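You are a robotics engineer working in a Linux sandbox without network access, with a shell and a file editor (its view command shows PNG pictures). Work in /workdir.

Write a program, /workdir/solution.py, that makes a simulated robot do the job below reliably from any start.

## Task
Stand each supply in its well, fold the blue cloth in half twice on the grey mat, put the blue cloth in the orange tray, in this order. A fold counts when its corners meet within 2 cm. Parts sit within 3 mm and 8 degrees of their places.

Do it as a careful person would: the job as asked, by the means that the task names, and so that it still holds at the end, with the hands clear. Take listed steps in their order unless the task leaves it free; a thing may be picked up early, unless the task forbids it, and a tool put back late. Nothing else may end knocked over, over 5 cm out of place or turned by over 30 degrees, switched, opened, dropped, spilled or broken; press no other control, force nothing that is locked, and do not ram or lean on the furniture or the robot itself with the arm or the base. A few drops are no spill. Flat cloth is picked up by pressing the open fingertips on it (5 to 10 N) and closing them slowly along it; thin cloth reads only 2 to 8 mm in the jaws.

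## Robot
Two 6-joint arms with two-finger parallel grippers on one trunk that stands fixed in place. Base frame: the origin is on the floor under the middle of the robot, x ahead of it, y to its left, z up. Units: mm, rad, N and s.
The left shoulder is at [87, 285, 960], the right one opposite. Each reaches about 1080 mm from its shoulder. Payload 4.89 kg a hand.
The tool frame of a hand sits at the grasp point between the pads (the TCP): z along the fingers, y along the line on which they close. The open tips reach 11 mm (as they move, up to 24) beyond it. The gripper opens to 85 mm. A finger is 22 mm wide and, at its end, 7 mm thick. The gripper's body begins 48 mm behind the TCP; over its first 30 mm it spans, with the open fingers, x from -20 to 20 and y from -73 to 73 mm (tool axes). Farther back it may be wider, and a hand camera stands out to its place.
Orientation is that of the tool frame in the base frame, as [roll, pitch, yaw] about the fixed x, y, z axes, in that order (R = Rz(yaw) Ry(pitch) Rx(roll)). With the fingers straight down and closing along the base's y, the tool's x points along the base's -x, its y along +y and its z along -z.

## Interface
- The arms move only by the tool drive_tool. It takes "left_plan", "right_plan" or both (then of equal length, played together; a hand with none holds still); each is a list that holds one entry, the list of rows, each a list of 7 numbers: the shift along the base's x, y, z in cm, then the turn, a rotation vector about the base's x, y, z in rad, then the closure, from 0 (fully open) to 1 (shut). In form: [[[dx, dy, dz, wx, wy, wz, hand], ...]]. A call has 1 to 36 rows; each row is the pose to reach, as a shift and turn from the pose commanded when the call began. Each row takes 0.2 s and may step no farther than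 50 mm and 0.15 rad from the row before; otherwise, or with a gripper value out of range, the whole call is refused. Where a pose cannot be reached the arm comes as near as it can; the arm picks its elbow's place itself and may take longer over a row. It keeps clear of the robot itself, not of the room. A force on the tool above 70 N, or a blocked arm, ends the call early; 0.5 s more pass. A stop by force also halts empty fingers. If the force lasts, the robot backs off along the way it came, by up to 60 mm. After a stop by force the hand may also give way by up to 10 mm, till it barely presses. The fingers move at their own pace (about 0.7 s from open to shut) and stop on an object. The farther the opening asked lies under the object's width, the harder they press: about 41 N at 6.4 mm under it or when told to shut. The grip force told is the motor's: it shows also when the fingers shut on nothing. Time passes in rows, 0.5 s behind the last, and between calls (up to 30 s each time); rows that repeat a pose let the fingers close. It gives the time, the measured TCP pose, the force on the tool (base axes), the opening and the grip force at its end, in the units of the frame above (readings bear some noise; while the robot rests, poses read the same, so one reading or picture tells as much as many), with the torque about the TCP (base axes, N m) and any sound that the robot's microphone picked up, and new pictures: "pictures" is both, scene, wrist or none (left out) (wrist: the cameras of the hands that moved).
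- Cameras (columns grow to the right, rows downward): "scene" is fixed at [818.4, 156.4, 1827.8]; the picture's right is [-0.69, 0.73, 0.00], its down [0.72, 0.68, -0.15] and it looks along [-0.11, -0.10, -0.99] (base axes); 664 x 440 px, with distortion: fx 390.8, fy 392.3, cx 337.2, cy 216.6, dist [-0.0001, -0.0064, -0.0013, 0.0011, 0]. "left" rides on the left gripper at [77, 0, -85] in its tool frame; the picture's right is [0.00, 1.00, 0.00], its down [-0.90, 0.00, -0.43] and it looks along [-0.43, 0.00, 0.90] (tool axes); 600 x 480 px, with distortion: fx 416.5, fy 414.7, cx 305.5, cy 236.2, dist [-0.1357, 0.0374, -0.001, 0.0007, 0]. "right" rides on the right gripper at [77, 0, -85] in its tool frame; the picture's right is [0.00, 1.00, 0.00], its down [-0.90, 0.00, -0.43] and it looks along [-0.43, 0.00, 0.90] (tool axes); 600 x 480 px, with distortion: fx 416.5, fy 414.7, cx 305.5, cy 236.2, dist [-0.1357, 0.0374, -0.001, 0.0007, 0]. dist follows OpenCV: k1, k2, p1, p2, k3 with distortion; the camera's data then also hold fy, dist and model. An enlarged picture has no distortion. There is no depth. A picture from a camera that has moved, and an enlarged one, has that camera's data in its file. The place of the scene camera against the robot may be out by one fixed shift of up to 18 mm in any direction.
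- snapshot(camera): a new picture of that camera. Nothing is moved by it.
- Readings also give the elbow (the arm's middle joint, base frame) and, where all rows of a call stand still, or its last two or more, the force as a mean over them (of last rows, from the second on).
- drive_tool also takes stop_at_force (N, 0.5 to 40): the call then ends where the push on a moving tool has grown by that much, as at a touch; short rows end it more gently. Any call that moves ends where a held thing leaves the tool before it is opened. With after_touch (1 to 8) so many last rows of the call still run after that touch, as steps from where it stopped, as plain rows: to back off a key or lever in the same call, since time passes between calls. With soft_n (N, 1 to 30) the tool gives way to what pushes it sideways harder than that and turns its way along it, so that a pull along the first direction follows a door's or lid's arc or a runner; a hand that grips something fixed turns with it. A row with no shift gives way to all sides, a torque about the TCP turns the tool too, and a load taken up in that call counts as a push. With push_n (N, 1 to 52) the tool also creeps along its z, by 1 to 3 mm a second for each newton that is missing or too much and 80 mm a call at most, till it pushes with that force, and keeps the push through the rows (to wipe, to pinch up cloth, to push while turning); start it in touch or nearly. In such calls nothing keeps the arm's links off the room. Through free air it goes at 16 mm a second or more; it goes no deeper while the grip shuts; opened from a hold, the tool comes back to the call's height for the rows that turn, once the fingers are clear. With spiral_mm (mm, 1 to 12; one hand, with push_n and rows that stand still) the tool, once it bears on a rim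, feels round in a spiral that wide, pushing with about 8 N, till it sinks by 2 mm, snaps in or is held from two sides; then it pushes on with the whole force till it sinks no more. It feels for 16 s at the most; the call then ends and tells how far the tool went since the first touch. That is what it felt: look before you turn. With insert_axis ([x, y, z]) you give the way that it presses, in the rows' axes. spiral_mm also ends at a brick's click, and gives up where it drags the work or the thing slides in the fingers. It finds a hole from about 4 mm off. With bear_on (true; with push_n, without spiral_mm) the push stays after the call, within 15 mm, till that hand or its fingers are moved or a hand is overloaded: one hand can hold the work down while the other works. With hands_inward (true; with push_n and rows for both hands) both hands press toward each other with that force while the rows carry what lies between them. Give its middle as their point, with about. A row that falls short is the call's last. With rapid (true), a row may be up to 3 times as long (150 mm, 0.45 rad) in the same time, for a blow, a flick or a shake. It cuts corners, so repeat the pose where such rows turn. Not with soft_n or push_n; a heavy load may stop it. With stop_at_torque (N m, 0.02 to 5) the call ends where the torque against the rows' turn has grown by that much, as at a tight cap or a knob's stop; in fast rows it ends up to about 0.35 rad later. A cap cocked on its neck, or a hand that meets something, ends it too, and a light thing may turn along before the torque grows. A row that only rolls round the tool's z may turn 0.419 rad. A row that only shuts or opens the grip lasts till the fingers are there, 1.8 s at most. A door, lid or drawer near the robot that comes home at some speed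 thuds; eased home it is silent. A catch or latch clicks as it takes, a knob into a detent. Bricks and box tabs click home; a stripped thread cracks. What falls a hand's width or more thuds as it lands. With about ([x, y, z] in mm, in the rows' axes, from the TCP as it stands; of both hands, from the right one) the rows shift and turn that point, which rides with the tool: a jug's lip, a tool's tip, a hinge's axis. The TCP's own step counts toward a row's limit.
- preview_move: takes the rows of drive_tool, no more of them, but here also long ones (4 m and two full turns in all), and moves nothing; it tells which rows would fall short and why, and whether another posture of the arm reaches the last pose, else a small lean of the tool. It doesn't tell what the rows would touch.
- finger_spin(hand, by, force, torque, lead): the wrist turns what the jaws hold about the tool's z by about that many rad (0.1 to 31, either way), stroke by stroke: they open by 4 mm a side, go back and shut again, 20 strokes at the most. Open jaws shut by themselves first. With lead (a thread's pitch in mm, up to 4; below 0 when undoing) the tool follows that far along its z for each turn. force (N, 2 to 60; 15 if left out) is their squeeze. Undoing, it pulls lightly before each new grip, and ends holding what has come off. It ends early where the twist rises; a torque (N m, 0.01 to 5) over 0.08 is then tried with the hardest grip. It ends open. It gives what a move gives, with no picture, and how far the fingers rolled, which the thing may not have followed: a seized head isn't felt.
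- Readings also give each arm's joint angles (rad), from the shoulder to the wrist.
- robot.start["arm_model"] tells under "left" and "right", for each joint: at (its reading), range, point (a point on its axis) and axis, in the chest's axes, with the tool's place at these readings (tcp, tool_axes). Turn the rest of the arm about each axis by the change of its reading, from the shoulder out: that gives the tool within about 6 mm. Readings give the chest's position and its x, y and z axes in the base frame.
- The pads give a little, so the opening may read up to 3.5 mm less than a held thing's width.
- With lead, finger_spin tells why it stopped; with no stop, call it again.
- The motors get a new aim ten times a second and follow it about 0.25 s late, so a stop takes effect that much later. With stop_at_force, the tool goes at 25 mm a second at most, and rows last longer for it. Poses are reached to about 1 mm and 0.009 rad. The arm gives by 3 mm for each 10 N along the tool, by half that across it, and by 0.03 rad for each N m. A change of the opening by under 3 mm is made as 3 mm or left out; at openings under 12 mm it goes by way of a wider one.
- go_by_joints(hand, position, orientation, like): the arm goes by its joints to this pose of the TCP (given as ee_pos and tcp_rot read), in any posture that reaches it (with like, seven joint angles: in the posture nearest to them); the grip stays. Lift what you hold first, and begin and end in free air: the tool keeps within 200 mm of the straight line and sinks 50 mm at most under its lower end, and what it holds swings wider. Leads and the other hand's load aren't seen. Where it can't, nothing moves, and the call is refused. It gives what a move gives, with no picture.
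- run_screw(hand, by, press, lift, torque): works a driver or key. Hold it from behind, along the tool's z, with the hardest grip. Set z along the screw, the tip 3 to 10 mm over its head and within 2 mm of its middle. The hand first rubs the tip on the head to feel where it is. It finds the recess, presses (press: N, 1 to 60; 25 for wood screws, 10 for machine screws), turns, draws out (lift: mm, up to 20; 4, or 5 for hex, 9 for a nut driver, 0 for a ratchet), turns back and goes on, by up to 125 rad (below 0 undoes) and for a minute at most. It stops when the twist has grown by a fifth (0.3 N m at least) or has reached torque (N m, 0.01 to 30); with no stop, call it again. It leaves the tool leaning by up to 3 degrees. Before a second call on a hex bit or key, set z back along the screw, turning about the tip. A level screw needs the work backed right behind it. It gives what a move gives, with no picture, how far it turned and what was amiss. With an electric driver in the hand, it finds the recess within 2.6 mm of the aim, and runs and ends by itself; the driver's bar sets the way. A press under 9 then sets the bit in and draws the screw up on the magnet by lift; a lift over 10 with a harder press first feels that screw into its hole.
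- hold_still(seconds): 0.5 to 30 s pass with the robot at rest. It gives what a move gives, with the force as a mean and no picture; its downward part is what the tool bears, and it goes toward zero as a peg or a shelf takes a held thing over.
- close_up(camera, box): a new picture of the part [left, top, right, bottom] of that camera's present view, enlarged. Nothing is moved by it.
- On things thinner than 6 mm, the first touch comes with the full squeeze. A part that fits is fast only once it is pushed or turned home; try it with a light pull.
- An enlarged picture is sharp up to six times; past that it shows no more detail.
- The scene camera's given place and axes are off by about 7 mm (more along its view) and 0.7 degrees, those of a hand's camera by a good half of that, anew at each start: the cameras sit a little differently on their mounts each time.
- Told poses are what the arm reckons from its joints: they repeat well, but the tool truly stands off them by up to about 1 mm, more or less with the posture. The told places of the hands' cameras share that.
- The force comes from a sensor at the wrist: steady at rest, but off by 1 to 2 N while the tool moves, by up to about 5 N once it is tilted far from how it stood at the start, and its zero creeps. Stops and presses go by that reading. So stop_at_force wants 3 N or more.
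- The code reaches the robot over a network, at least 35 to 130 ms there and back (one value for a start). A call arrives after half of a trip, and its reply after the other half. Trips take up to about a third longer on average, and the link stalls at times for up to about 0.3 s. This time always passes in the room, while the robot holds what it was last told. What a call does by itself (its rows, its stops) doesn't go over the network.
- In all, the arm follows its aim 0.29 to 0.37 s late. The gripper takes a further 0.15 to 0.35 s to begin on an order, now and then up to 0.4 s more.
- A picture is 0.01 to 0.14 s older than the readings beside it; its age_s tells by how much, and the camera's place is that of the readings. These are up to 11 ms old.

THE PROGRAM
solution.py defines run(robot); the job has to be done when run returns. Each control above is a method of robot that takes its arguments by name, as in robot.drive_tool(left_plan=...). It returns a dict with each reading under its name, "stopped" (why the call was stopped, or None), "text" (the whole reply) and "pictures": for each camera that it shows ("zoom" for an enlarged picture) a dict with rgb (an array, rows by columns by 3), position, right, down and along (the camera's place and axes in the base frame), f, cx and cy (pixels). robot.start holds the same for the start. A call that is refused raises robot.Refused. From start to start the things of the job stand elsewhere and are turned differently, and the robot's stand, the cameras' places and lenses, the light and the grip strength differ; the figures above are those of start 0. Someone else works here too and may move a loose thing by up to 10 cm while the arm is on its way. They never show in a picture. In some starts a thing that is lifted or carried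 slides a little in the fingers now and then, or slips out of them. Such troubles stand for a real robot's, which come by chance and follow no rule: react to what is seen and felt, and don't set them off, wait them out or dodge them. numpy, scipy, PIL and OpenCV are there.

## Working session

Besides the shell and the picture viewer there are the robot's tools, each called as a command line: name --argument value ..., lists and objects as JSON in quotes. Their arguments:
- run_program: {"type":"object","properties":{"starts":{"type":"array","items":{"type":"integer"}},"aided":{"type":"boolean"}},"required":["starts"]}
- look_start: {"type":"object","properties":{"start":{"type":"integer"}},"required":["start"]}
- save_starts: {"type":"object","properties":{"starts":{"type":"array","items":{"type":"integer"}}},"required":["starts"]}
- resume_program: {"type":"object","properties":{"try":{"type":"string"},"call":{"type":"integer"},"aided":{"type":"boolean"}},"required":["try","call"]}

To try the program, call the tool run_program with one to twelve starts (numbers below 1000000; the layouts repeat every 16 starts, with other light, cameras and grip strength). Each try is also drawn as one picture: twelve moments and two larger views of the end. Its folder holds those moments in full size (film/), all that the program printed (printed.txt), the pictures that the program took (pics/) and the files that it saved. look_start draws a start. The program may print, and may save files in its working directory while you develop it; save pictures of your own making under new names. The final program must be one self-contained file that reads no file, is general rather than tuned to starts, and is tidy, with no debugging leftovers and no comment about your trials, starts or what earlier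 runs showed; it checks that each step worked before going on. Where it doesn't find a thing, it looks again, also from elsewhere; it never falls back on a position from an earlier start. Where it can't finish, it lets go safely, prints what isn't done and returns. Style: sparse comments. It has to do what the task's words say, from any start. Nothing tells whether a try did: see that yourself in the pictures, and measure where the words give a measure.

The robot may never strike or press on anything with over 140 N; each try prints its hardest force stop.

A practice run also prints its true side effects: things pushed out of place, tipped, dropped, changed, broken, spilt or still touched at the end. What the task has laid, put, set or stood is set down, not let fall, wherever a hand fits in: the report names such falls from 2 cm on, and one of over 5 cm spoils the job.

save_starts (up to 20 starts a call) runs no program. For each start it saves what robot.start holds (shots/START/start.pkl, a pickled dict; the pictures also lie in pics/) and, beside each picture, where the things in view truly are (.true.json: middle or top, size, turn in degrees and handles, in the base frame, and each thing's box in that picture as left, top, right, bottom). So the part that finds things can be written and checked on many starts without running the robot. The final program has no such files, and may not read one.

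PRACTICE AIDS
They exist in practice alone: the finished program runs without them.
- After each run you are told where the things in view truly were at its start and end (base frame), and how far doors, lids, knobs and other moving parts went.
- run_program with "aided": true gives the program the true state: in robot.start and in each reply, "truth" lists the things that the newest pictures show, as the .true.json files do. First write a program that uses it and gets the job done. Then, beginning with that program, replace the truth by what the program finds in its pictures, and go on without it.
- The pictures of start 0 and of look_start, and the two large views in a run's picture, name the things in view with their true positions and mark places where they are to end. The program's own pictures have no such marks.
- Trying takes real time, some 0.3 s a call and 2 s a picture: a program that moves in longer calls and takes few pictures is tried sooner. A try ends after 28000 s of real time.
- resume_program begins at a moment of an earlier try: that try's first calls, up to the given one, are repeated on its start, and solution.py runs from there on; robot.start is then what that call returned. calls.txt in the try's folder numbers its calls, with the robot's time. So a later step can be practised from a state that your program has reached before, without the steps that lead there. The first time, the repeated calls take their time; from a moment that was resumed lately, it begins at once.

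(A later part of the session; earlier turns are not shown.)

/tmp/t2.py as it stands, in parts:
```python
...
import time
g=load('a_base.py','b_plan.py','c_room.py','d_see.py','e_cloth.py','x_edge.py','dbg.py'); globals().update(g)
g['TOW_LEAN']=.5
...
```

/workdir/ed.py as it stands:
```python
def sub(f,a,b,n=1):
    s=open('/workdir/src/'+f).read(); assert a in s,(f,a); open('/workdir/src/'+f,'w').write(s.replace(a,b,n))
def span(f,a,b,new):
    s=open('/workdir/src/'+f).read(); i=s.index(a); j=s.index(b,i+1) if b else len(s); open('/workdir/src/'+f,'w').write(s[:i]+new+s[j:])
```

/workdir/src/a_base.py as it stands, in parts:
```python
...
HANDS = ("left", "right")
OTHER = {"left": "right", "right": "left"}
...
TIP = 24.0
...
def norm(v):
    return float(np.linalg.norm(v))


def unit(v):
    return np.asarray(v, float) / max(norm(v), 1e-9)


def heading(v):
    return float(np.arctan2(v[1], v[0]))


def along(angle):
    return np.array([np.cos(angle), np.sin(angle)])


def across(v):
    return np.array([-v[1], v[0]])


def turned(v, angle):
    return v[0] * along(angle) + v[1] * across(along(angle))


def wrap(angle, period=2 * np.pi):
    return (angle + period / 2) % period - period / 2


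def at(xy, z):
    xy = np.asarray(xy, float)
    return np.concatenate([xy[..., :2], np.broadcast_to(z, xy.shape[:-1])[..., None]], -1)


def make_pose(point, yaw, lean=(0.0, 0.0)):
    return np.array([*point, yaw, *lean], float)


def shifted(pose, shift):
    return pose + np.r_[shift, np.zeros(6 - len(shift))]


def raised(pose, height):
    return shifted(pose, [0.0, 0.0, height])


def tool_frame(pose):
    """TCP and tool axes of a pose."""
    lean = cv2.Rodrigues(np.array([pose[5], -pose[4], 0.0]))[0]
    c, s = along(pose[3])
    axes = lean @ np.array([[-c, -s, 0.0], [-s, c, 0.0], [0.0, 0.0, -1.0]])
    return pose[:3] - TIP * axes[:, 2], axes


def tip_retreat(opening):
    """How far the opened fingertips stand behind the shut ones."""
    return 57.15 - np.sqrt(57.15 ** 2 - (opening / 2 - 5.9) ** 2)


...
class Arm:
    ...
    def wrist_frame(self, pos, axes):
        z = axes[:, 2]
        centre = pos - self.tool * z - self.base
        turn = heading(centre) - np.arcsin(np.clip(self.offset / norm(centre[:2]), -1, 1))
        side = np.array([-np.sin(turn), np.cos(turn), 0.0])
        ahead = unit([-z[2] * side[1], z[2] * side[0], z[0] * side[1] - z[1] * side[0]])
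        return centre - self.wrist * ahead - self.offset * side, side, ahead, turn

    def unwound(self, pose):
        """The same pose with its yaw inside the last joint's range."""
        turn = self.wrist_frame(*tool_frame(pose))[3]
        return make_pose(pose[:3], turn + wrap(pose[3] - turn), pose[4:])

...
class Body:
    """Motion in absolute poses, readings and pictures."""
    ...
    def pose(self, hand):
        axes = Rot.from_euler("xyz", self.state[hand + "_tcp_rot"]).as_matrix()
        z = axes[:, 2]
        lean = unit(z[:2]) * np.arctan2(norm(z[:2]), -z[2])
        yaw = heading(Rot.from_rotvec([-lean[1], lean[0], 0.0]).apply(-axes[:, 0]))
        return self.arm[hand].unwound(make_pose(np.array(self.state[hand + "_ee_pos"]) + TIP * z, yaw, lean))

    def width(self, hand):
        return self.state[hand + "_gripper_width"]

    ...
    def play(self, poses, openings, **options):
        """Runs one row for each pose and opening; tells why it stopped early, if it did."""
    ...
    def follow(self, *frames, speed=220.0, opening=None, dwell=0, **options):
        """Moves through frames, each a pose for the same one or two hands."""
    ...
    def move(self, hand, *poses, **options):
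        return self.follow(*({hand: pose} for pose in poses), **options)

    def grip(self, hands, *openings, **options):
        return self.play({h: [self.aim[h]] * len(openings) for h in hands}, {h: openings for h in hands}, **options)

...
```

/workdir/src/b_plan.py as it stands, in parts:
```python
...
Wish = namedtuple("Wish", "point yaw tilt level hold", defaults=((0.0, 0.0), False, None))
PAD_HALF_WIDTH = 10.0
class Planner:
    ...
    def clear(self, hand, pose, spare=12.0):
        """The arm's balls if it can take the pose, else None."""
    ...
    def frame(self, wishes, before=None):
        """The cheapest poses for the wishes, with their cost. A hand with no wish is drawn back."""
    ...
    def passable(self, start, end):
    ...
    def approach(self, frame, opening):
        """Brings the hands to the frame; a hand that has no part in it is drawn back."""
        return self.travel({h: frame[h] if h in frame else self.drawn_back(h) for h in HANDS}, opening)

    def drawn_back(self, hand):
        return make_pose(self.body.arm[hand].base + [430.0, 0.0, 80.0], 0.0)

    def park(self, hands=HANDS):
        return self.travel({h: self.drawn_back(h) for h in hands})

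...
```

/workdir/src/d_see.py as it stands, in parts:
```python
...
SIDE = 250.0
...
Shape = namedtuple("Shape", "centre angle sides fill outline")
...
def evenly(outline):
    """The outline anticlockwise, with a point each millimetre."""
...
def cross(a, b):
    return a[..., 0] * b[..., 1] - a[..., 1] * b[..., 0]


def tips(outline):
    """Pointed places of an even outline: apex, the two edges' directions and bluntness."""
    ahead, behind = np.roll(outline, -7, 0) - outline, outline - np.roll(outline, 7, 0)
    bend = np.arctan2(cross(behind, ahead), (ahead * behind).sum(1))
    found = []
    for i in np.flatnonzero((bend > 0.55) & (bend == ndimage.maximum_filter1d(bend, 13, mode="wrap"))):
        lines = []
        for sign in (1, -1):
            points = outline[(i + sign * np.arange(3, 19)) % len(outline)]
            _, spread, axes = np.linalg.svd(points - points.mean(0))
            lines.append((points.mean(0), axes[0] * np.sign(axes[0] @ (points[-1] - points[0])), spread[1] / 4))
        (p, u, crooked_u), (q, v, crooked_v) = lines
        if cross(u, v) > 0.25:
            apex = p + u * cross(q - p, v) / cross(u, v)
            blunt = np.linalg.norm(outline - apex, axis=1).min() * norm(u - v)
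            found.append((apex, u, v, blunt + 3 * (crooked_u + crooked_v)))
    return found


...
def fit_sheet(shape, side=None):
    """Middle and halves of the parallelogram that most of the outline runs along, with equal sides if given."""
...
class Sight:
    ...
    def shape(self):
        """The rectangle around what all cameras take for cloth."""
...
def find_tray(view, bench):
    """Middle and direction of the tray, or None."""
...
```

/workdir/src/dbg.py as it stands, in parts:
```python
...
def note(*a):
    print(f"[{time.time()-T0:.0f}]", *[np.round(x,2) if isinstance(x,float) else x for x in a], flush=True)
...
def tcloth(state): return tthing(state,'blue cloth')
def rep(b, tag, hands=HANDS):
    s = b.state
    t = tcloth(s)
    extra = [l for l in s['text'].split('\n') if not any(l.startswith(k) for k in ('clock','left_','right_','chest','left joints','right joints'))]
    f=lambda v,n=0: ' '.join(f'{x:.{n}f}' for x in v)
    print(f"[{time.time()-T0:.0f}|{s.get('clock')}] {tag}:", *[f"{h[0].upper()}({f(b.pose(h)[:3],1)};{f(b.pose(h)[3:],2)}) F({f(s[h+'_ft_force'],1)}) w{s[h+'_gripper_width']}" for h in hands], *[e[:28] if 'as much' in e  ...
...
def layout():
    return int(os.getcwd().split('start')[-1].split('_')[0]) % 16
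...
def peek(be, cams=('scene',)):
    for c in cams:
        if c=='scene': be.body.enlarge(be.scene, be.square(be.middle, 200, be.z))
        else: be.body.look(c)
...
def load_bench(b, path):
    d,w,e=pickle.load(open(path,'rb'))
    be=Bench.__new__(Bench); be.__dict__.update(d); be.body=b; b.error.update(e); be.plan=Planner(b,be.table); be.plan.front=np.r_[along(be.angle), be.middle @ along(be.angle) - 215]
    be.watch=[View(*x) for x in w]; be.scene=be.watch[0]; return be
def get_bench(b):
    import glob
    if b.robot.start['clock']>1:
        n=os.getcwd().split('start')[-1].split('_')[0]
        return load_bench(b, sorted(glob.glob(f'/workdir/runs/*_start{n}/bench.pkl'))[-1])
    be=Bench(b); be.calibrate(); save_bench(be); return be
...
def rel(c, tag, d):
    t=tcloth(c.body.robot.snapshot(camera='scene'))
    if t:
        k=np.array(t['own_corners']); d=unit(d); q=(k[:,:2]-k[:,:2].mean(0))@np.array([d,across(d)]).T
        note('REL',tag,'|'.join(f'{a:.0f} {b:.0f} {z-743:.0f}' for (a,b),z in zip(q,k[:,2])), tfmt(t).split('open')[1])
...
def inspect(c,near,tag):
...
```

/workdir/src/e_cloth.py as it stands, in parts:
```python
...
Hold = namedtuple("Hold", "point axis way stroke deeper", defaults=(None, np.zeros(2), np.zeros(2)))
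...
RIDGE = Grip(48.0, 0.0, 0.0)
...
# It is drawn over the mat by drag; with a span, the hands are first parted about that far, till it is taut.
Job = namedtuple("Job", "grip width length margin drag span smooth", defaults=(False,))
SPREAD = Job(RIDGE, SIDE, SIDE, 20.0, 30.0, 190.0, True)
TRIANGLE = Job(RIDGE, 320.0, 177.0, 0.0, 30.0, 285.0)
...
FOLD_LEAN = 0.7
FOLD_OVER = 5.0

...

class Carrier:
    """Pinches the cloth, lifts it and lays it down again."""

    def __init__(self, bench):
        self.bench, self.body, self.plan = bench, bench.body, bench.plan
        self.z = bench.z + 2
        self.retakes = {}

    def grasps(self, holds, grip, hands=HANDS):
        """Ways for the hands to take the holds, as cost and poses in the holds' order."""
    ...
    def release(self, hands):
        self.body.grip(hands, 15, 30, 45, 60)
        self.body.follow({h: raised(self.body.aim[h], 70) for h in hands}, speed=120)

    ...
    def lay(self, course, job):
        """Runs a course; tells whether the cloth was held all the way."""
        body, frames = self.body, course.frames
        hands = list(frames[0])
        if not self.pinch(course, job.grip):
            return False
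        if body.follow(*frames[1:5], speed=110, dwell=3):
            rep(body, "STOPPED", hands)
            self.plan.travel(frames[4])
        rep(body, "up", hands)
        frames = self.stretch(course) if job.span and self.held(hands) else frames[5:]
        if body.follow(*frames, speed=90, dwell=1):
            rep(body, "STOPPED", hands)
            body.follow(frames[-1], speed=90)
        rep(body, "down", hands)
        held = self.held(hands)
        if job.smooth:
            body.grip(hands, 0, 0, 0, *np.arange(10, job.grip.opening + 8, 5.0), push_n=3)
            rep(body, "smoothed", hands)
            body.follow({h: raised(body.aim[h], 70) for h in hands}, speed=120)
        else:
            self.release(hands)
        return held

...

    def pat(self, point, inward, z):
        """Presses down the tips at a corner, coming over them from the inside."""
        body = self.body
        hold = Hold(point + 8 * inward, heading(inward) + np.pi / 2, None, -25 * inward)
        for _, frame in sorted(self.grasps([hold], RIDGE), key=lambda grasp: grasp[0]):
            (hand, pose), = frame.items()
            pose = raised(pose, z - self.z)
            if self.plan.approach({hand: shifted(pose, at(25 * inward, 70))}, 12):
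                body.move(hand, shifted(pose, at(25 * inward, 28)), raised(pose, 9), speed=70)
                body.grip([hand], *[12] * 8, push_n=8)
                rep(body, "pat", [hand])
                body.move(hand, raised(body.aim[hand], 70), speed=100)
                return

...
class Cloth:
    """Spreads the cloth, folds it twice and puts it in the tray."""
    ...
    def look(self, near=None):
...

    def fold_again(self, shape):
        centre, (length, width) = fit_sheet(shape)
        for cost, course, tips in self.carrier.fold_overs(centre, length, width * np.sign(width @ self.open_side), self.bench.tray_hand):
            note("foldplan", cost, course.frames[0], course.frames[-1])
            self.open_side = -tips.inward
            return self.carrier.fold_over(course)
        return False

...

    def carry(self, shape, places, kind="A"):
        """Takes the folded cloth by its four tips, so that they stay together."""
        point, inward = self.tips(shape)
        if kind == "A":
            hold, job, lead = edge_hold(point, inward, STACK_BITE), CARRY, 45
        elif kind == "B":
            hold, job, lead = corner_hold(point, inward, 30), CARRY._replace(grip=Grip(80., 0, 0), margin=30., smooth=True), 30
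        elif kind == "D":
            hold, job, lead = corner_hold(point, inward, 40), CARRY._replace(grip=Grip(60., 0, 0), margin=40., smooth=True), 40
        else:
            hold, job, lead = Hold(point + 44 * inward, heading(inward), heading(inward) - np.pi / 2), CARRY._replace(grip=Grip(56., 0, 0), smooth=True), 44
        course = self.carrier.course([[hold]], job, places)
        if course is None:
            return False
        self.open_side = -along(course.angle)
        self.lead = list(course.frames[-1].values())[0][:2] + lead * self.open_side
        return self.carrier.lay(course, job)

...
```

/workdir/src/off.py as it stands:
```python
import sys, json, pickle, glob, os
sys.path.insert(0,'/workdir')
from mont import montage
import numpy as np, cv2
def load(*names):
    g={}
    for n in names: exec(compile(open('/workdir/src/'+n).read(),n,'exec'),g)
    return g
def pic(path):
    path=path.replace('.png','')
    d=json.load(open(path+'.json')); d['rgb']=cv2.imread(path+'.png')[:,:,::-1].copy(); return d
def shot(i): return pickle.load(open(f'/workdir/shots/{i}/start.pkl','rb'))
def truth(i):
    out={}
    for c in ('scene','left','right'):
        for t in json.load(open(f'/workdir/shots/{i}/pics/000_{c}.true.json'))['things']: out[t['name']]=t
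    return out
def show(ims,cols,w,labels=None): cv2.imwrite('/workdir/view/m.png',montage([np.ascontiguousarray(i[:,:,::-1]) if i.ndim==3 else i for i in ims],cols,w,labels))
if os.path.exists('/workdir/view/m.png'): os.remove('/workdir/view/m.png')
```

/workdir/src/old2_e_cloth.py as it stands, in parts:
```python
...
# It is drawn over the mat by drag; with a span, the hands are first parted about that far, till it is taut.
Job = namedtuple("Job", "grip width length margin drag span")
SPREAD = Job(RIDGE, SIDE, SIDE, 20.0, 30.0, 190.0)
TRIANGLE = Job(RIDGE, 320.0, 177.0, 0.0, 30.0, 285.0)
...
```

View /workdir/view/m.png

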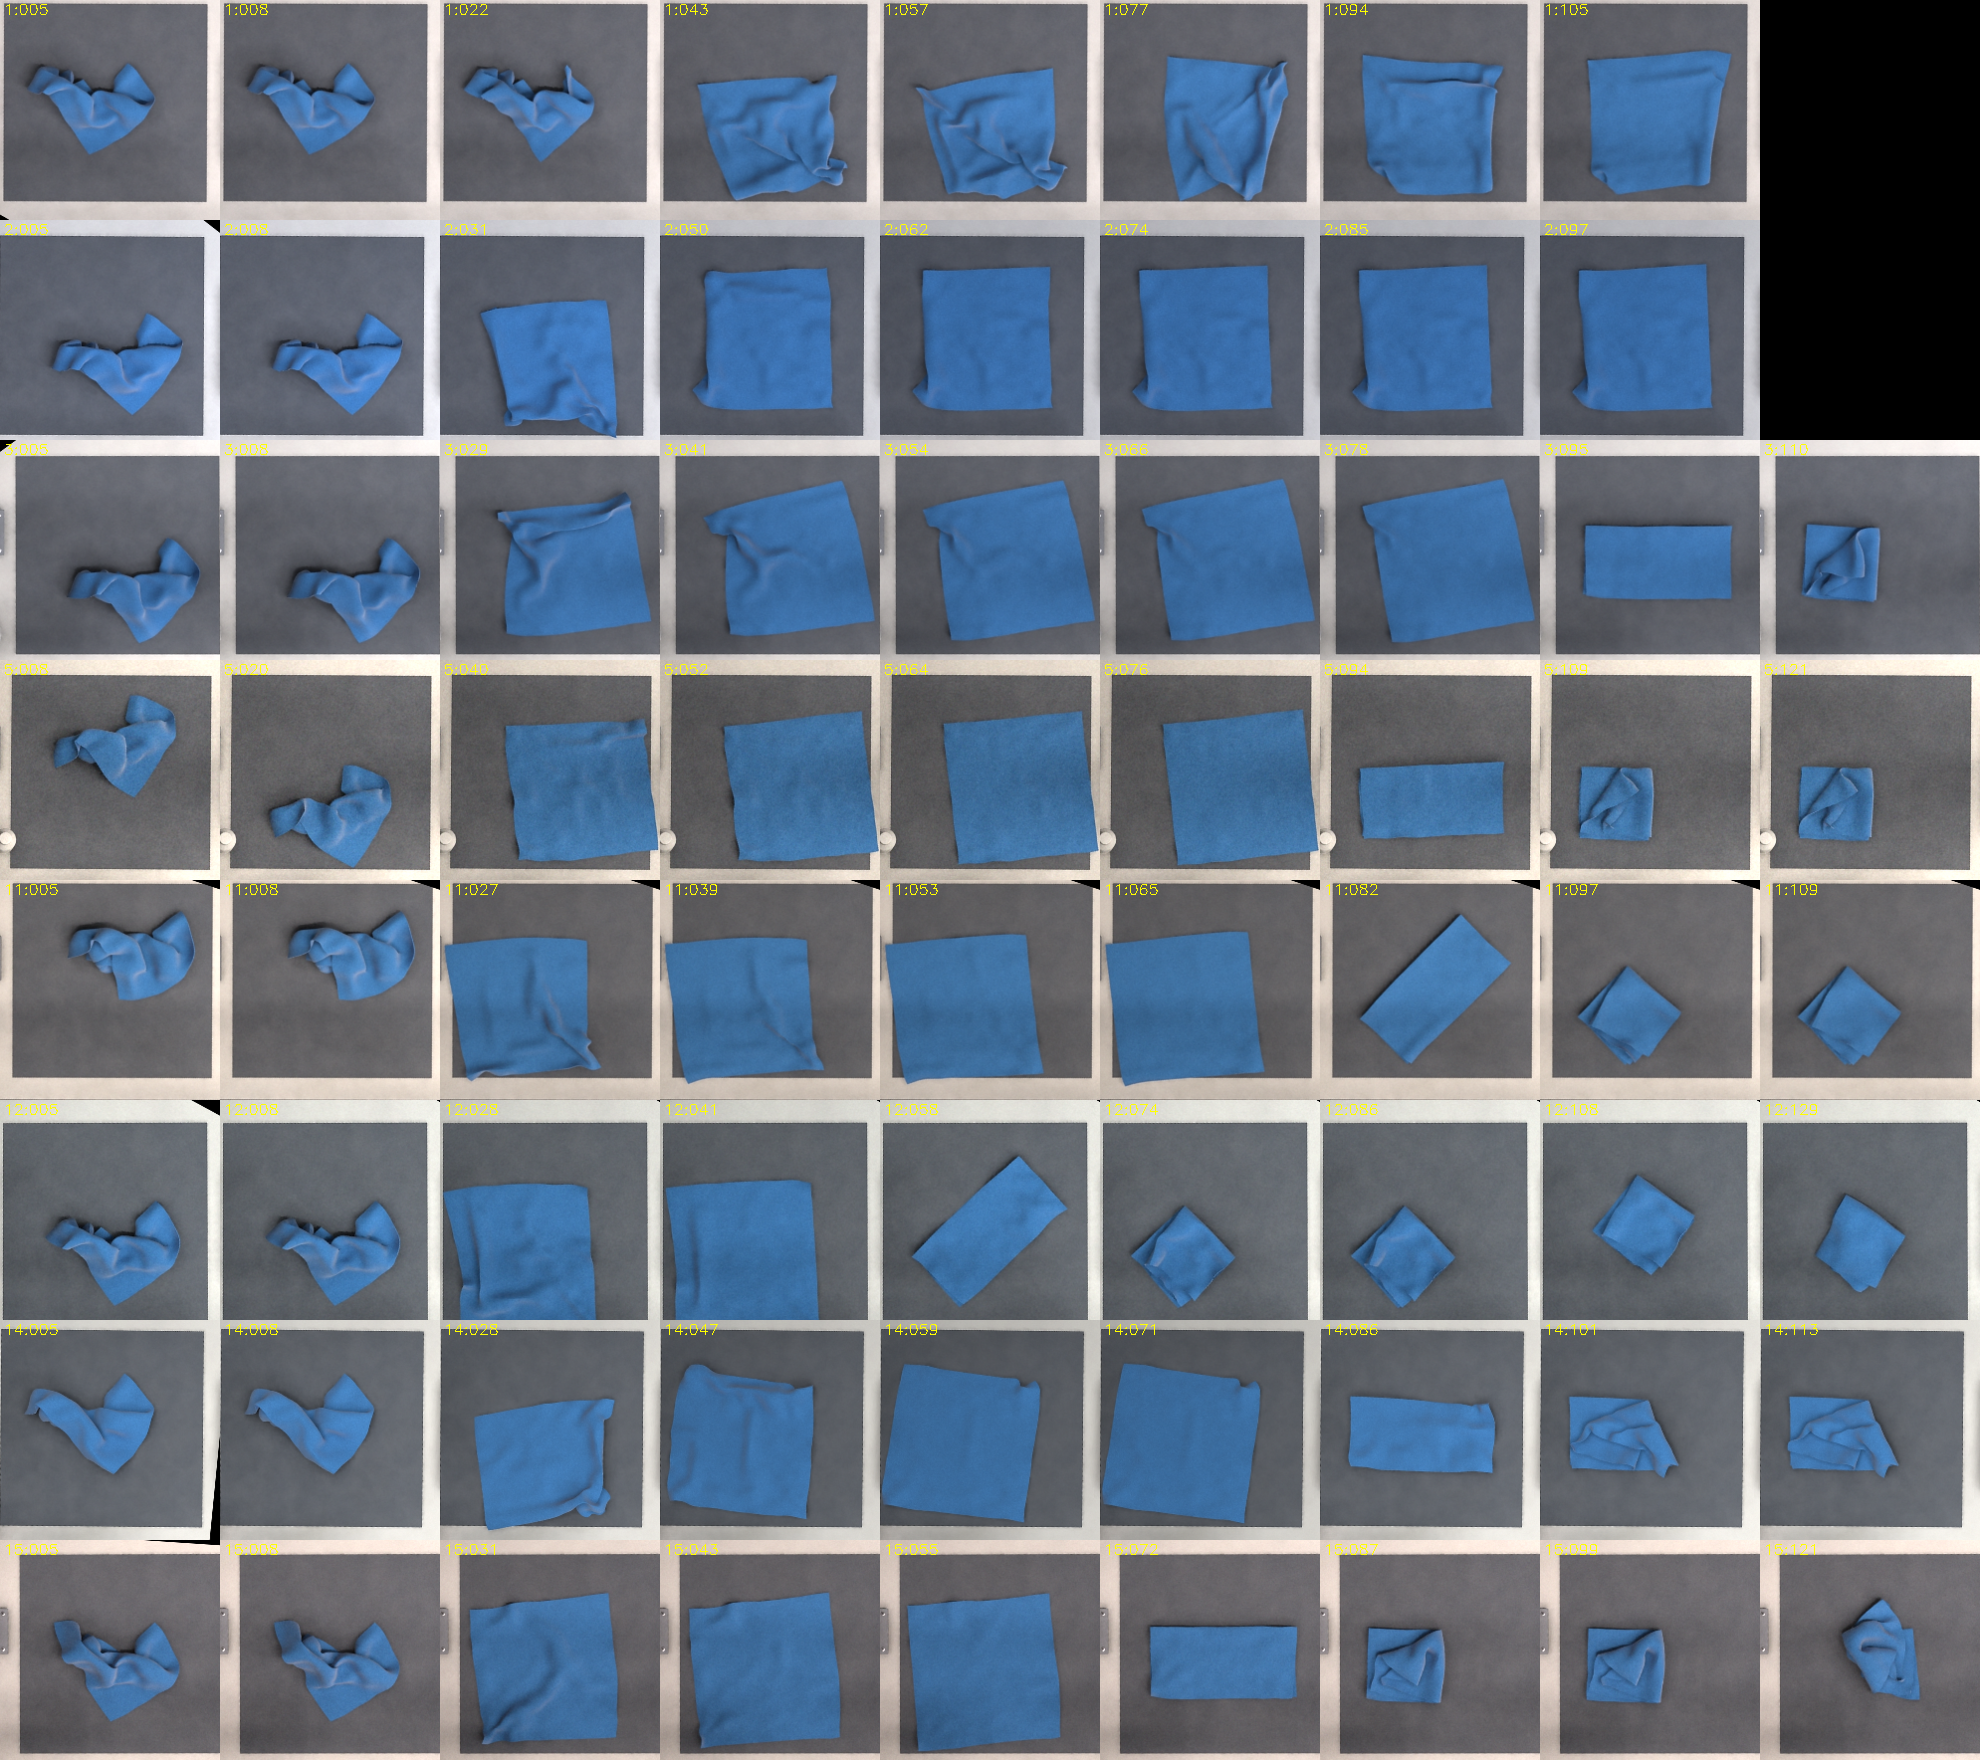

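```bash
cd /workdir
cp src/e_cloth.py src/old3_e_cloth.py
python3 - <<'E'
from ed import *
span('a_base.py','''        z = axes[:, 2]
        lean = unit(z[:2])''','    def width','''        return self.arm[hand].unwound(pose_of(np.array(self.state[hand + "_ee_pos"]) + TIP * axes[:, 2], axes))

''')
sub('a_base.py','def tip_retreat','''def pose_of(point, axes):
    lean = unit(axes[:2, 2]) * np.arctan2(norm(axes[:2, 2]), -axes[2, 2])
    return make_pose(point, heading(Rot.from_rotvec([-lean[1], lean[0], 0.0]).apply(-axes[:, 0])), lean)


def tip_retreat''')
span('e_cloth.py','        if job.smooth:','        return held','        self.release(hands)\n')
sub('e_cloth.py','margin drag span smooth", defaults=(False,))','margin drag span")')
sub('e_cloth.py','30.0, 190.0, True)','30.0, 190.0)')
sub('e_cloth.py','class Carrier:','''def flat_pose(point, way, pitch, splay, flip):
    """Jaws around a sheet that leaves them toward way, pitch below level; splay turns the fingers in its plane."""
    ahead, side = at(np.cos(pitch) * along(way), -np.sin(pitch)), at(across(along(way)), 0)
    y, z = flip * np.cross(ahead, side), np.cos(splay) * ahead + np.sin(splay) * side
    return pose_of(point - PAD_HALF_WIDTH * abs(np.sin(splay)) * ahead, np.c_[np.cross(y, z), y, z])


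class Carrier:''')
sub('e_cloth.py','    def pat(self','''    def flat_course(self, paths, hands=HANDS):
        """The cheapest of the paths for a flat pinch, each a cost and rows of point, way and pitch."""
        options = product(paths, hands, np.arange(-3, 4) * 0.22, (1, -1))
        for (cost, path), hand, splay, flip in sorted(options, key=lambda o: o[0][0] + o[2] ** 2):
            poses = np.array([flat_pose(*row, splay, flip) for row in path])
            poses[0] = self.body.arm[hand].unwound(poses[0])
            poses[:, 3] = np.unwrap(poses[:, 3])
            poses = [shifted(poses[0], -55 * along(path[0][1])), *poses]
            frames = [{hand: pose, OTHER[hand]: self.plan.drawn_back(OTHER[hand])} for pose in poses]
            if all(self.plan.clear(hand, pose) is not None for pose in poses) \\
                    and all(self.plan.passable(a, b) for a, b in zip(frames, frames[1:])):
                note("flat", cost, hand, splay, flip, path[0][2], path[-1][1:])
                return cost + splay ** 2, hand, poses
        return np.inf, None, None

    def take_flat(self, hand, poses, away):
        """Takes what overhangs the table's edge between the flat fingers and lays it down at the last pose."""
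        body = self.body
        if not self.plan.approach({hand: poses[0]}, 75):
            return False
        held = False
        if not body.move(hand, poses[1], speed=60):
            rep(body, "at edge", [hand]); peek(self.bench, [hand])
            body.grip([hand], 60, 45, 30, 18, 8, 0, 0)
            rep(body, "flat pinch", [hand]); peek(self.bench, [hand])
            held = self.held([hand]) and not body.move(hand, *poses[2:], speed=70, dwell=1) and self.held([hand])
        rep(body, "laid", [hand]); peek(self.bench, [hand])
        last = body.aim[hand]
        under = tool_frame(last)[1][:, 1]
        under = at(under[:2] * np.sign(under[:2] @ away), abs(under[2]))
        openings = np.linspace(8, 32, 4)
        body.play({hand: [shifted(last, under * opening / 2) for opening in openings]}, {hand: openings})
        body.move(hand, shifted(body.aim[hand], at(20 * away, 2)), shifted(body.aim[hand], at(25 * away, 70)), speed=70)
        return held

    def shove(self, centre, angle, goal, turn, spacing=0.0):
        """Presses on the cloth and slides it, so that its middle comes to the goal, turned by that much.

        With a spacing, both hands press that far to either side along the angle.
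        """
        body = self.body
        holds = [Hold(centre + offset * along(angle), angle + np.pi / 2 * bool(spacing)) for offset in {spacing, -spacing}]
        least, best = np.inf, None
        for cost, grasp in self.grasps(holds, RIDGE):
            steps = [{h: Wish(at(centre + part * (goal - centre) + turned(hold.point - centre, part * turn), self.z),
                              pose[3] + part * turn, (0.0, 0.0), True, hold) for (h, pose), hold in zip(grasp.items(), holds)}
                     for part in np.linspace(0, 1, 3 + int(abs(turn) / 0.25))[1:]]
            more, frames = self.plan.frames(steps, grasp, least - cost)
            if frames:
                least, best = cost + more, [grasp] + frames
        note("shove", least, turn, goal - centre)
        if best is None or not self.plan.approach({h: raised(pose, 70) for h, pose in best[0].items()}, PRESS_OPENING):
            return False
        body.follow({h: raised(pose, 12 - tip_retreat(PRESS_OPENING)) for h, pose in best[0].items()}, speed=100)
        body.grip(best[0], *[PRESS_OPENING] * 6, push_n=PRESS)
        rep(body, "pressed", best[0])
        body.follow(*[{h: raised(pose, body.aim[h][2] - best[0][h][2]) for h, pose in frame.items()} for frame in best[1:]],
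                    speed=50, dwell=1, push_n=PRESS)
        rep(body, "slid", best[0])
        body.follow({h: raised(body.aim[h], 70) for h in best[0]}, speed=100)
        return True

    def pat(self''')
sub('e_cloth.py','FOLD_OVER = 5.0','FOLD_OVER = 0.0\nPRESS = 4.0\nPRESS_OPENING = 70.0\nEND_OVERHANG = 27.0\nTIP_OVERHANG = 36.0\nEDGE_GAP = 4.0')
span('e_cloth.py','    def fold_again','    def tips(','''    def inland(self, point):
        return point @ self.plan.front[:2] - self.plan.front[2]

    def fold_paths(self, far, length, width):
        """Far is the middle of the strip's far end; length leads there from its middle, width to its open side."""
        way = unit(length)
        tips = far + width - FOLD_SIDE * unit(width)
        start = tips - way * (self.inland(tips) + EDGE_GAP) / (way @ self.plan.front[:2])
        path = 2 * (tips - start - length) + FOLD_OVER * way
        return [(first + (2.2 - last) / 2,
                 [(at(start + part * path, self.z + height), heading(way), np.interp(part, (0, 0.4, 1), (first, min(last, 1.57), last)))
                  for part, height in ((0, 0), (0.03, 28), (0.22, 72), (0.5, 85), (0.8, 62), (1, 16))])
                for first, last in product((0.15, 0.3, 0.45), (2.2, 1.9, 1.6, 1.35))]

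    def fold_again(self, shape):
        forward = self.plan.front[:2]
        centre, (length, width) = fit_sheet(shape)
        width = width * np.sign(width @ self.open_side)
        found = []
        for half, aside in product((length, -length), (0, -45, 45, -90, 90)):
            turn = wrap(heading(forward) - heading(half))
            goal = self.bench.middle + aside * across(forward) + (norm(half) - END_OVERHANG - self.inland(self.bench.middle)) * forward
            if abs(turn) < 1.8:
                cost = self.carrier.flat_course(self.fold_paths(goal + turned(half, turn), turned(half, turn), turned(width, turn)))[0]
                found.append((cost + abs(turn) / 3 + norm(goal - centre) / 300, goal, turn))
        for cost, goal, turn in sorted(found, key=lambda way: way[0]):
            if self.carrier.shove(centre, heading(length), goal, turn, SPACING):
                self.open_side = turned(unit(width), turn)
                break
        else:
            return False
        rel(self, "edge", self.open_side)
        size = norm(length)
        centre, (length, width) = fit_sheet(self.look(goal).shape())
        length, width = length * np.sign(length @ forward), width * np.sign(width @ self.open_side)
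        note("overhang", 2 * size - self.inland(centre + length), heading(length) - heading(forward))
        cost, hand, poses = self.carrier.flat_course(self.fold_paths(centre + length, size * unit(length), width))
        self.open_side = unit(unit(length) + unit(width))
        return hand is not None and self.carrier.take_flat(hand, poses, unit(length))

''')
span('e_cloth.py','    def carry(self',None,'''    def carry_paths(self, tip, inward, tray, tray_angle):
        start = tip - inward * (self.inland(tip) + EDGE_GAP) / (inward @ self.plan.front[:2])
        hang = SIDE / np.sqrt(2) - norm(start - tip)
        paths = []
        for first, last, quarter in product((0.15, 0.3, 0.45), (0.7, 0.9, 1.2), range(4)):
            way = heading(inward) + wrap(tray_angle + (quarter + 0.5) * np.pi / 2 - heading(inward))
            end = tray - along(way) * (hang - SIDE / np.sqrt(8))
            top = end + along(way) * (hang + 5)
            if abs(way - heading(inward)) < 1.7:
                paths.append((first + last / 2 + abs(way - heading(inward)) / 5, [
                    (at(start, self.z), heading(inward), first), (at(start + 5 * inward, self.z + 40), heading(inward), first),
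                    (at(start + 70 * inward, self.z + hang + 45), heading(inward), last), (at(top, self.z + hang + 45), way, last),
                    (at(top, self.z + hang - 5), way, last), (at((top + end) / 2, self.z + 0.6 * hang), way, last),
                    (at(end, self.z + 16), way, last)]))
        return paths

    def stow(self, shape):
        self.plan.park()
        tray = find_tray(self.body.look("scene"), self.bench)
        forward = self.plan.front[:2]
        tip, inward = self.tips(shape)
        centre, reach = tip + 80 * inward, 80 - TIP_OVERHANG
        found = []
        for swing, aside in product((0, -0.3, 0.3), (0, -45, 45, -90, 90)):
            way = turned(forward, swing)
            goal = self.bench.middle + aside * across(forward) - self.inland(self.bench.middle) * forward + reach * way
            turn = wrap(heading(way) - heading(inward))
            cost = self.carrier.flat_course(self.carry_paths(goal - 80 * way, way, *tray))[0]
            found.append((cost + abs(turn) / 3 + abs(swing) / 4 + norm(goal - centre) / 300, goal, turn))
        for cost, goal, turn in sorted(found, key=lambda way: way[0]):
            if self.carrier.shove(centre, heading(inward) + np.pi / 2, goal, turn):
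                self.open_side = -turned(inward, turn)
                break
        else:
            return False
        rel(self, "edge", self.open_side)
        self.look(goal)
        cost, hand, poses = self.carrier.flat_course(self.carry_paths(goal + 80 * self.open_side, -self.open_side, *tray))
        self.open_side = unit(poses[-1][:2] - tray[0])
        self.carrier.take_flat(hand, poses, self.open_side)
        return tray[0]
''')
E
cat > src/exp.py <<'E'

QUICK=True
MAXT=7
OVER=3
SPACING=80.
def run(robot):
    global FOLD_SIDE
    b = Body(robot)
    be = get_bench(b); be.tray_hand='right'
    be.plan.things=np.array([[*be.middle+turned([30,y],be.angle),790,45] for y in (230,280,330,380,430)])
    c = Cloth(be); k=layout()
    FOLD_SIDE=28
    sh=c.look().shape(); t=np.array(tcloth(robot.snapshot(camera='scene'))['own_corners']); c.open_side=unit(t[:,:2].mean(0)-sh.centre)
    rel(c,'F1',c.open_side)
    if not c.fold_again(sh): return
    sh=c.look().shape(); rel(c,'F2',c.open_side)
    tray=c.stow(sh); be.plan.park(); rel(c,'TRAY',c.open_side)
    inspect(c,tray,'tray')
E
./build.sh a_base.py b_plan.py c_room.py d_see.py e_cloth.py dbg.py exp.py logwrap.py; grep -n "" runs/033_start7/calls.txt | sed -n 48,66p | cut -c1-120; python3 lg.py 'down|F1' 033_start7; cat /tmp/t2.py
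```

```text
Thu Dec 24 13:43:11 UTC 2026
48:48 108.0 s drive_tool
49:49 109.1 s drive_tool
50:50 112.5 s drive_tool
51:51 116.6 s drive_tool
52:52 120.0 s drive_tool
53:53 121.3 s drive_tool
54:54 126.1 s drive_tool
55:55 126.2 s close_up
56:56 126.3 s close_up
57:57 126.5 s close_up
58:58 126.7 s snapshot
59:59 127.0 s snapshot
60:60 131.2 s drive_tool
61:61 133.4 s drive_tool
62:62 138.3 s drive_tool
63:63 139.5 s drive_tool
64:64 144.1 s drive_tool
65:65 146.0 s drive_tool
66:66 148.8 s drive_tool
== 033_start7
[44] down: L(718 -8.6 755;-0.79 0.19 -0.18) F(1.6 1.4 1.1) w2.5 R(717 -187 753;-2.36 0.07 0.05) F(0.1 0.5 0.4) w2.9 (925 59 743|928 -194 743|693 -210 756|704 16 772, 0.86, 772)
[116] down: R(896 -207 747;1.57 0.00 0.00) F(-0.4 0.1 0.7) w2.9 L(897 10 747;1.56 -0.01 -0.18) F(0.2 1.4 3.4) w2.9 (788 32 743|787 -219 743|784 -231 745|785 27 743, 0.49, 766)
[] REL F1 1 -128 0|-4 121 0|-1 132 3|4 -124 0 0.52 gaps 249 256 5 12 260 245
[194] down: R(817 -64 748;-0.79 0.00 0.00) F(1.2 -1.3 3.3) w4 (804 -42 772|890 -68 743|800 -28 749|798 -38 763, 0.22, 786)
import sys; sys.path.insert(0,'/workdir/src')
from off import *
import time
g=load('a_base.py','b_plan.py','c_room.py','d_see.py','e_cloth.py','x_edge.py','dbg.py'); globals().update(g)
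g['TOW_LEAN']=.5
class R: pass
for s in (0,1,4,5,7,11,14,15):
    r=R(); r.start=shot(s); b=Body(r); be=load_bench(b,f'/workdir/runs/011_start{s}/bench.pkl'); be.tray_hand='right'
    be.plan.things=np.array([[*be.middle+turned([30,y],be.angle),790,45] for y in (230,280,330,380,430)])
    C=Cloth(be); print('\nstart',s,be.middle.round(),end=' '); tray=be.middle+turned([-15,-320],be.angle)
    t=[time.time()]
    def nt(*a):
        if a[0]=='plan': print(f'[{time.time()-t[0]:.0f}s {a[2]:.2f}]',end=' '); t[0]=time.time()
        if a[0]=='towplan': print('tow',round(a[1],2))
    g['note']=nt
    m=be.middle-(40 if s==4 else 10)*along(be.angle); u=along(be.angle)*125; v=across(u)
    co=C.carrier.course([centre_line(m,sg*l,w) for l,w in ((u,v),(v,u)) for sg in (1,-1)],FIRST_FOLD)
    if not co: continue
    an=co.angle
    for k in (-2,-1):
        m=np.mean([p[:2] for p in co.frames[k].values()],0)+along(an)*45; print(turned(m-be.middle,-be.angle).round(),end=' ')
    print(round(an-be.angle,2),[p[4:].round(2) for p in co.frames[-2].values()],end=' ')
    x=C.carrier.fold_overs(m,across(along(an))*125,along(an)*60,'right')
    if not x: continue
    print(round(x[0][0],2),list(x[0][1].frames[0]),[list(f.values())[0][4:].round(2) for f in x[0][1].frames[1::5]],end=' ')
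    C.carrier.pinch=lambda *a: False
    C.carrier.tow(m+62*along(be.angle),-62*along(be.angle),tray,'right')
```

```bash
cd /workdir && cat > /tmp/t3.py <<'E'
import sys; sys.path.insert(0,'/workdir/src')
from off import *
import time
g=load('a_base.py','b_plan.py','c_room.py','d_see.py','e_cloth.py','dbg.py'); globals().update(g)
class R: pass
def play(self,poses,openings,**o):
    for h in poses: self.aim[h]=poses[h][-1]
Body.play=play; Body.width=lambda s,h:3; Body.look=lambda *a:None
g.update(rep=lambda *a:None,rel=lambda *a:None,peek=lambda *a:None,SPACING=80.,FOLD_SIDE=28)
def rect(c,an,s):
    o=evenly(np.vstack([np.linspace(c+turned(np.multiply(a,s)/2,an),c+turned(np.multiply(b_,s)/2,an),300) for a,b_ in (((1,1),(-1,1)),((-1,1),(-1,-1)),((-1,-1),(1,-1)),((1,-1),(1,1)))]))
    return Shape(c,an,np.array(s,float),1,o)
for s in map(int,sys.argv[1:]):
    r=R(); r.start=shot(s); b=Body(r); be=load_bench(b,sorted(glob.glob(f'/workdir/runs/*_start{s}/bench.pkl'))[-1]); be.tray_hand='right'
    be.plan.things=np.array([[*be.middle+turned([30,y],be.angle),790,45] for y in (230,280,330,380,430)])
    C=Cloth(be); print('\nstart',s,be.middle.round()); tray=be.middle+turned([-15,-320],be.angle); g['find_tray']=lambda *a:(tray,be.angle)
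    t=[time.time()]
    def nt(*a):
        print(f'[{time.time()-t[0]:.0f}s',*[np.round(x,2) if not isinstance(x,str) else x[:5] for x in a[:6]],end='] '); t[0]=time.time()
    g['note']=nt
    class L:
        def __init__(s,n): s.n=n
        def shape(s): return rect(s.n,be.angle,(252,126))
    C.look=L; C.open_side=along(be.angle+np.pi/2)
    C.fold_again(rect(be.middle-20*along(be.angle),be.angle,(252,126))); print()
    C.stow(rect(be.middle-50*along(be.angle),be.angle,(126,126)))
E
timeout 550 python3 /tmp/t3.py 1 4 5 15 | cut -c1-1200
```

```text
start 1 [ 812. -101.]
[0s flat 0.3 right 0.0 1 0.15] [0s flat 0.3 right 0.0 1 0.15] [0s flat 0.3 right 0.22 1 0.15] [0s flat 0.3 right 0.0 1 0.15] [0s flat 0.3 left -0.22 -1 0.15] [0s shove 0.73 0.0 [-96.     0.42]] [0s overh 27.0 -0.0] [0s flat 0.3 right 0.0 1 0.15] Traceback (most recent call last):
  File "/tmp/t3.py", line 26, in <module>
    C.stow(rect(be.middle-50*along(be.angle),be.angle,(126,126)))
    ~~~~~~^^^^^^^^^^^^^^^^^^^^^^^^^^^^^^^^^^^^^^^^^^^^^^^^^^^^^^^
  File "e_cloth.py", line 518, in stow
    self.plan.park()
    ~~~~~~~~~~~~~~^^
  File "b_plan.py", line 121, in park
    return self.travel({h: self.drawn_back(h) for h in hands})
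           ~~~~~~~~~~~^^^^^^^^^^^^^^^^^^^^^^^^^^^^^^^^^^^^^^^^
  File "b_plan.py", line 108, in travel
    note("TRAVEL TROUBLE", body.state["text"][:200], start, goal)
    ~~~~^^^^^^^^^^^^^^^^^^^^^^^^^^^^^^^^^^^^^^^^^^^^^^^^^^^^^^^^^
  File "/tmp/t3.py", line 19, in nt
    print(f'[{time.time()-t[0]:.0f}s',*[np.round(x,2) if not isinstance(x,str) else x[:5] for x in a[:6]],end='] '); t[0]=time.time()
                                        ~~~~~~~~^^^^^
    return _wrapfunc(a, 'round', decimals=decimals, out=out)
    return _wrapit(obj, method, *args, **kwds)
    result = getattr(arr, method)(*args, **kwds)
TypeError: unsupported operand type(s) for *: 'dict' and 'float'
```

```bash
cd /workdir && python3 - <<'E'
from ed import *
sub('e_cloth.py','''            poses = [shifted(poses[0], -55 * along(path[0][1])), *poses]
''','''            away = along(path[-1][1]) * np.sign(along(path[-1][1]) @ (poses[-1] - poses[-2])[:2])
            under = tool_frame(poses[-1])[1][:, 1]
            opened = shifted(poses[-1], 16 * at(under[:2] * np.sign(under[:2] @ away), abs(under[2])))
            poses = [shifted(poses[0], -55 * along(path[0][1])), *poses, opened,
                     shifted(opened, 18 * away), shifted(opened, at(18 * away, 60))]
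''')
span('e_cloth.py','        last = body.aim[hand]\n        under','        return held\n\n    def shove','''        body.play({hand: np.linspace(poses[-4], poses[-3], 5)[1:]}, {hand: (8, 16, 24, 32)})
        body.move(hand, *poses[-2:], speed=70)
''')
sub('e_cloth.py','*poses[2:], speed=70','*poses[2:-3], speed=70')
sub('e_cloth.py','def take_flat(self, hand, poses, away)','def take_flat(self, hand, poses)')
sub('e_cloth.py','take_flat(hand, poses, unit(length))','take_flat(hand, poses)')
sub('e_cloth.py','take_flat(hand, poses, self.open_side)','take_flat(hand, poses)')
sub('e_cloth.py','path[0][2], path[-1][1:])','[path[0][2], *path[-1][1:]])')
E
timeout 550 python3 /tmp/t3.py 1 4 5 15 | cut -c1-1500
```

```text
start 1 [ 812. -101.]
[0s flat 0.45 right 0.0 1 [ 0.15 -0.    1.6 ]] [0s flat 0.3 right 0.22 1 [ 0.15 -0.    1.9 ]] [0s flat 0.45 left 0.0 1 [ 0.15 -0.    1.6 ]] [0s flat 0.3 right 0.22 1 [ 0.15 -0.    1.9 ]] [0s flat 0.45 left 0.0 1 [ 0.15 -0.    1.6 ]] [0s shove 0.73 0.0 [-96.2  -44.58]] [0s overh 27.0 -0.0] [0s flat 0.3 right 0.22 1 [ 0.15 -0.    1.9 ]] 
[0s flat 0.76 right 0.0 1 [0.15 0.78 0.9 ]] [0s flat 0.76 right 0.0 1 [0.15 0.78 0.9 ]] [0s flat 0.76 right 0.0 1 [0.15 0.78 0.9 ]] [0s flat 0.76 right 0.0 1 [0.15 0.78 0.9 ]] [0s flat 0.76 right 0.0 1 [0.15 0.78 0.9 ]] [0s flat 0.7 right 0.0 1 [ 0.15 -0.79  0.9 ]] [0s flat 0.7 right 0.0 1 [ 0.15 -0.79  0.9 ]] [0s flat 0.7 right 0.22 1 [ 0.15 -0.79  0.9 ]] [0s flat 0.7 right 0.0 1 [ 0.15 -0.79  0.9 ]] [0s flat 0.7 right 0.22 1 [ 0.15 -0.79  0.9 ]] [0s flat 0.7 right 0.0 1 [0.15 0.78 0.9 ]] [0s flat 0.7 right 0.0 1 [0.15 0.78 0.9 ]] [0s flat 0.7 right 0.0 1 [0.15 0.78 0.9 ]] [0s flat 0.7 right 0.0 1 [0.15 0.78 0.9 ]] [0s flat 0.7 right 0.0 1 [0.15 0.78 0.9 ]] [0s shove 0.0 2.06 [-129.48  -18.86]] [0s flat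 0.7 right 0.0 1 [ 0.15 -0.79  0.9 ]] 
start 4 [ 575. -577.]
[1s flat 0.45 right 0.0 1 [ 0.45 -0.78  2.2 ]] [0s flat 0.15 right 0.22 1 [ 0.15 -0.78  2.2 ]] [0s shove 1.67 0.0 [ -4.83 131.5 ]] [0s overh 27.0 -0.0] [0s flat 0.15 right 0.22 1 [ 0.15 -0.78  2.2 ]] 
[3s flat 1.06 right 0.0 1 [0.45 0.   0.9 ]] [0s flat 0.7 right -0.66 -1 [ 0.15 -1.57  0.9 ]] [0s flat 0.85 right -0.66 -1 [ 0.3  -1.57  0.9 ]] [0s flat 0.7 right -0.66 -1 [ 0.15 -1.57  0.9 ]] [1s flat 1.0 right -0.66 -1 [ 0.45 -1.57  0.9 ]] [0s flat 0.7 right -0.66 -1 [ 0.15 -1.57  0.9 ]] [1s flat 0.97 right -0.22 1 [ 0.3  -1.57  0.9 ]] [1s flat 0.7 right 0.0 1 [0.15 0.   0.9 ]] [0s shove 0.0 2.66 [-23.92 159.68]] [0s flat 0.7 right 0.0 1 [0.15 0.   0.9 ]] Traceback (most recent call last):
  File "/tmp/t3.py", line 26, in <module>
    C.stow(rect(be.middle-50*along(be.angle),be.angle,(126,126)))
    ~~~~~~^^^^^^^^^^^^^^^^^^^^^^^^^^^^^^^^^^^^^^^^^^^^^^^^^^^^^^^
  File "e_cloth.py", line 540, in stow
    self.carrier.take_flat(hand, poses)
    ~~~~~~~~~~~~~~~~~~~~~~^^^^^^^^^^^^^
  File "e_cloth.py", line 274, in take_flat
    if not self.plan.approach({hand: poses[0]}, 75):
           ~~~~~~~~~~~~~~~~~~^^^^^^^^^^^^^^^^^^^^^^
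  File "b_plan.py", line 115, in approach
    return self.travel({h: frame[h] if h in frame else self.drawn_back(h) for h in HANDS}, opening)
           ~~~~~~~~~~~^^^^^^^^^^^^^^^^^^^^^^^^^^^^^^^^^^^^^^^^^^^^^^^^^^^^^^^^^^^^^^^^^^^^^^^^^^^^^
  File "b_plan.py", line 108, in travel
    note("TRAVEL TROUBLE", body.state["text"][:200], start, goal)
    ~~~~^^^^^^^^^^^^^^^^^^^^^^^^^^^^^^^^^^^^^^^^^^^^^^^^^^^^^^^^^
  File "/tmp/t3.py", line 19, in nt
    print(f'[{time.time()-t[0]:.0f}s',*[np.round(x,2) if not isinstance(x,str) else x[:5] for x in a[:6]],end='] '); t[0]=time.time()
                                        ~~~~~~~~^^^^^
    return _wrapfunc(a, 'round', decimals=decimals, out=out)
    return _wrapit(obj, method, *args, **kwds)
    result = getattr(arr, method)(*args, **kwds)
TypeError: unsupported operand type(s) for *: 'dict' and 'float'
```

resume_program --try "033_start7" --call 54 --aided true

```text
start 7: the program ran to its end; ended at 219 s after 59 calls; force stops 0; side effects: none; picture: runs/034_start7/film.png
truly, at the start (base frame, mm): glue stick middle [852.0, 297.0, 784.0], turned 159.0 degrees; small alcohol bottle middle [743.0, 312.0, 792.0], turned 167.0 degrees; grease pot middle [729.0, 189.0, 768.0], turned 4.0 degrees; dust brush middle [691.0, 273.0, 779.0], turned -114.0 degrees; scouring block middle [757.0, 388.0, 770.0], turned 93.0 degrees; blue cloth middle [865.0, -102.0, 759.0], its own corners [[881.0, 14.0, 744.0], [892.0, -81.0, 743.0], [944.0, -158.0, 743.0], [764.0, -114.0, 743.0]], 32% lying open; grey mat top [865.0, -100.0, 742.0], turned -90.0 degrees; care tray top [850.0, -420.0, 744.0], turned -90.0 degrees; orange tray middle [850.0, -420.0, 751.0], turned -90.0 degrees
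truly, at the end (base frame, mm): glue stick middle [852.0, 297.0, 784.0], turned 159.0 degrees; small alcohol bottle middle [743.0, 312.0, 792.0], turned 167.0 degrees; grease pot middle [729.0, 189.0, 768.0], turned 4.0 degrees; dust brush middle [691.0, 273.0, 779.0], turned -114.0 degrees; scouring block middle [757.0, 388.0, 770.0], turned 93.0 degrees; blue cloth middle [696.0, -127.0, 748.0], its own corners [[622.0, -148.0, 737.0], [628.0, -155.0, 723.0], [619.0, -164.0, 727.0], [618.0, -144.0, 734.0]], 25% lying open; grey mat top [865.0, -100.0, 742.0], turned -90.0 degrees; care tray top [850.0, -420.0, 744.0], turned -90.0 degrees
Traceback (most recent call last):
  File "solution.py", line 1442, in run
    _run(robot)
    ~~~~^^^^^^^
  File "solution.py", line 1433, in run
    inspect(c,tray,'tray')
    ~~~~~~~^^^^^^^^^^^^^^^
  File "solution.py", line 1409, in inspect
    S=Sight(vs,be.white,near,c.z+4); sh=S.shape(); m,hv=fit_sheet(sh); K=m+np.sign(hv@c.open_side)@hv
                                        ~~~~~~~^^
  File "solution.py", line 744, in shape
    grid = Grid(self.outlines[0].mean(0), 260, 1.0)
                ~~~~~~~~~~~~~^^^
IndexError: list index out of range
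```

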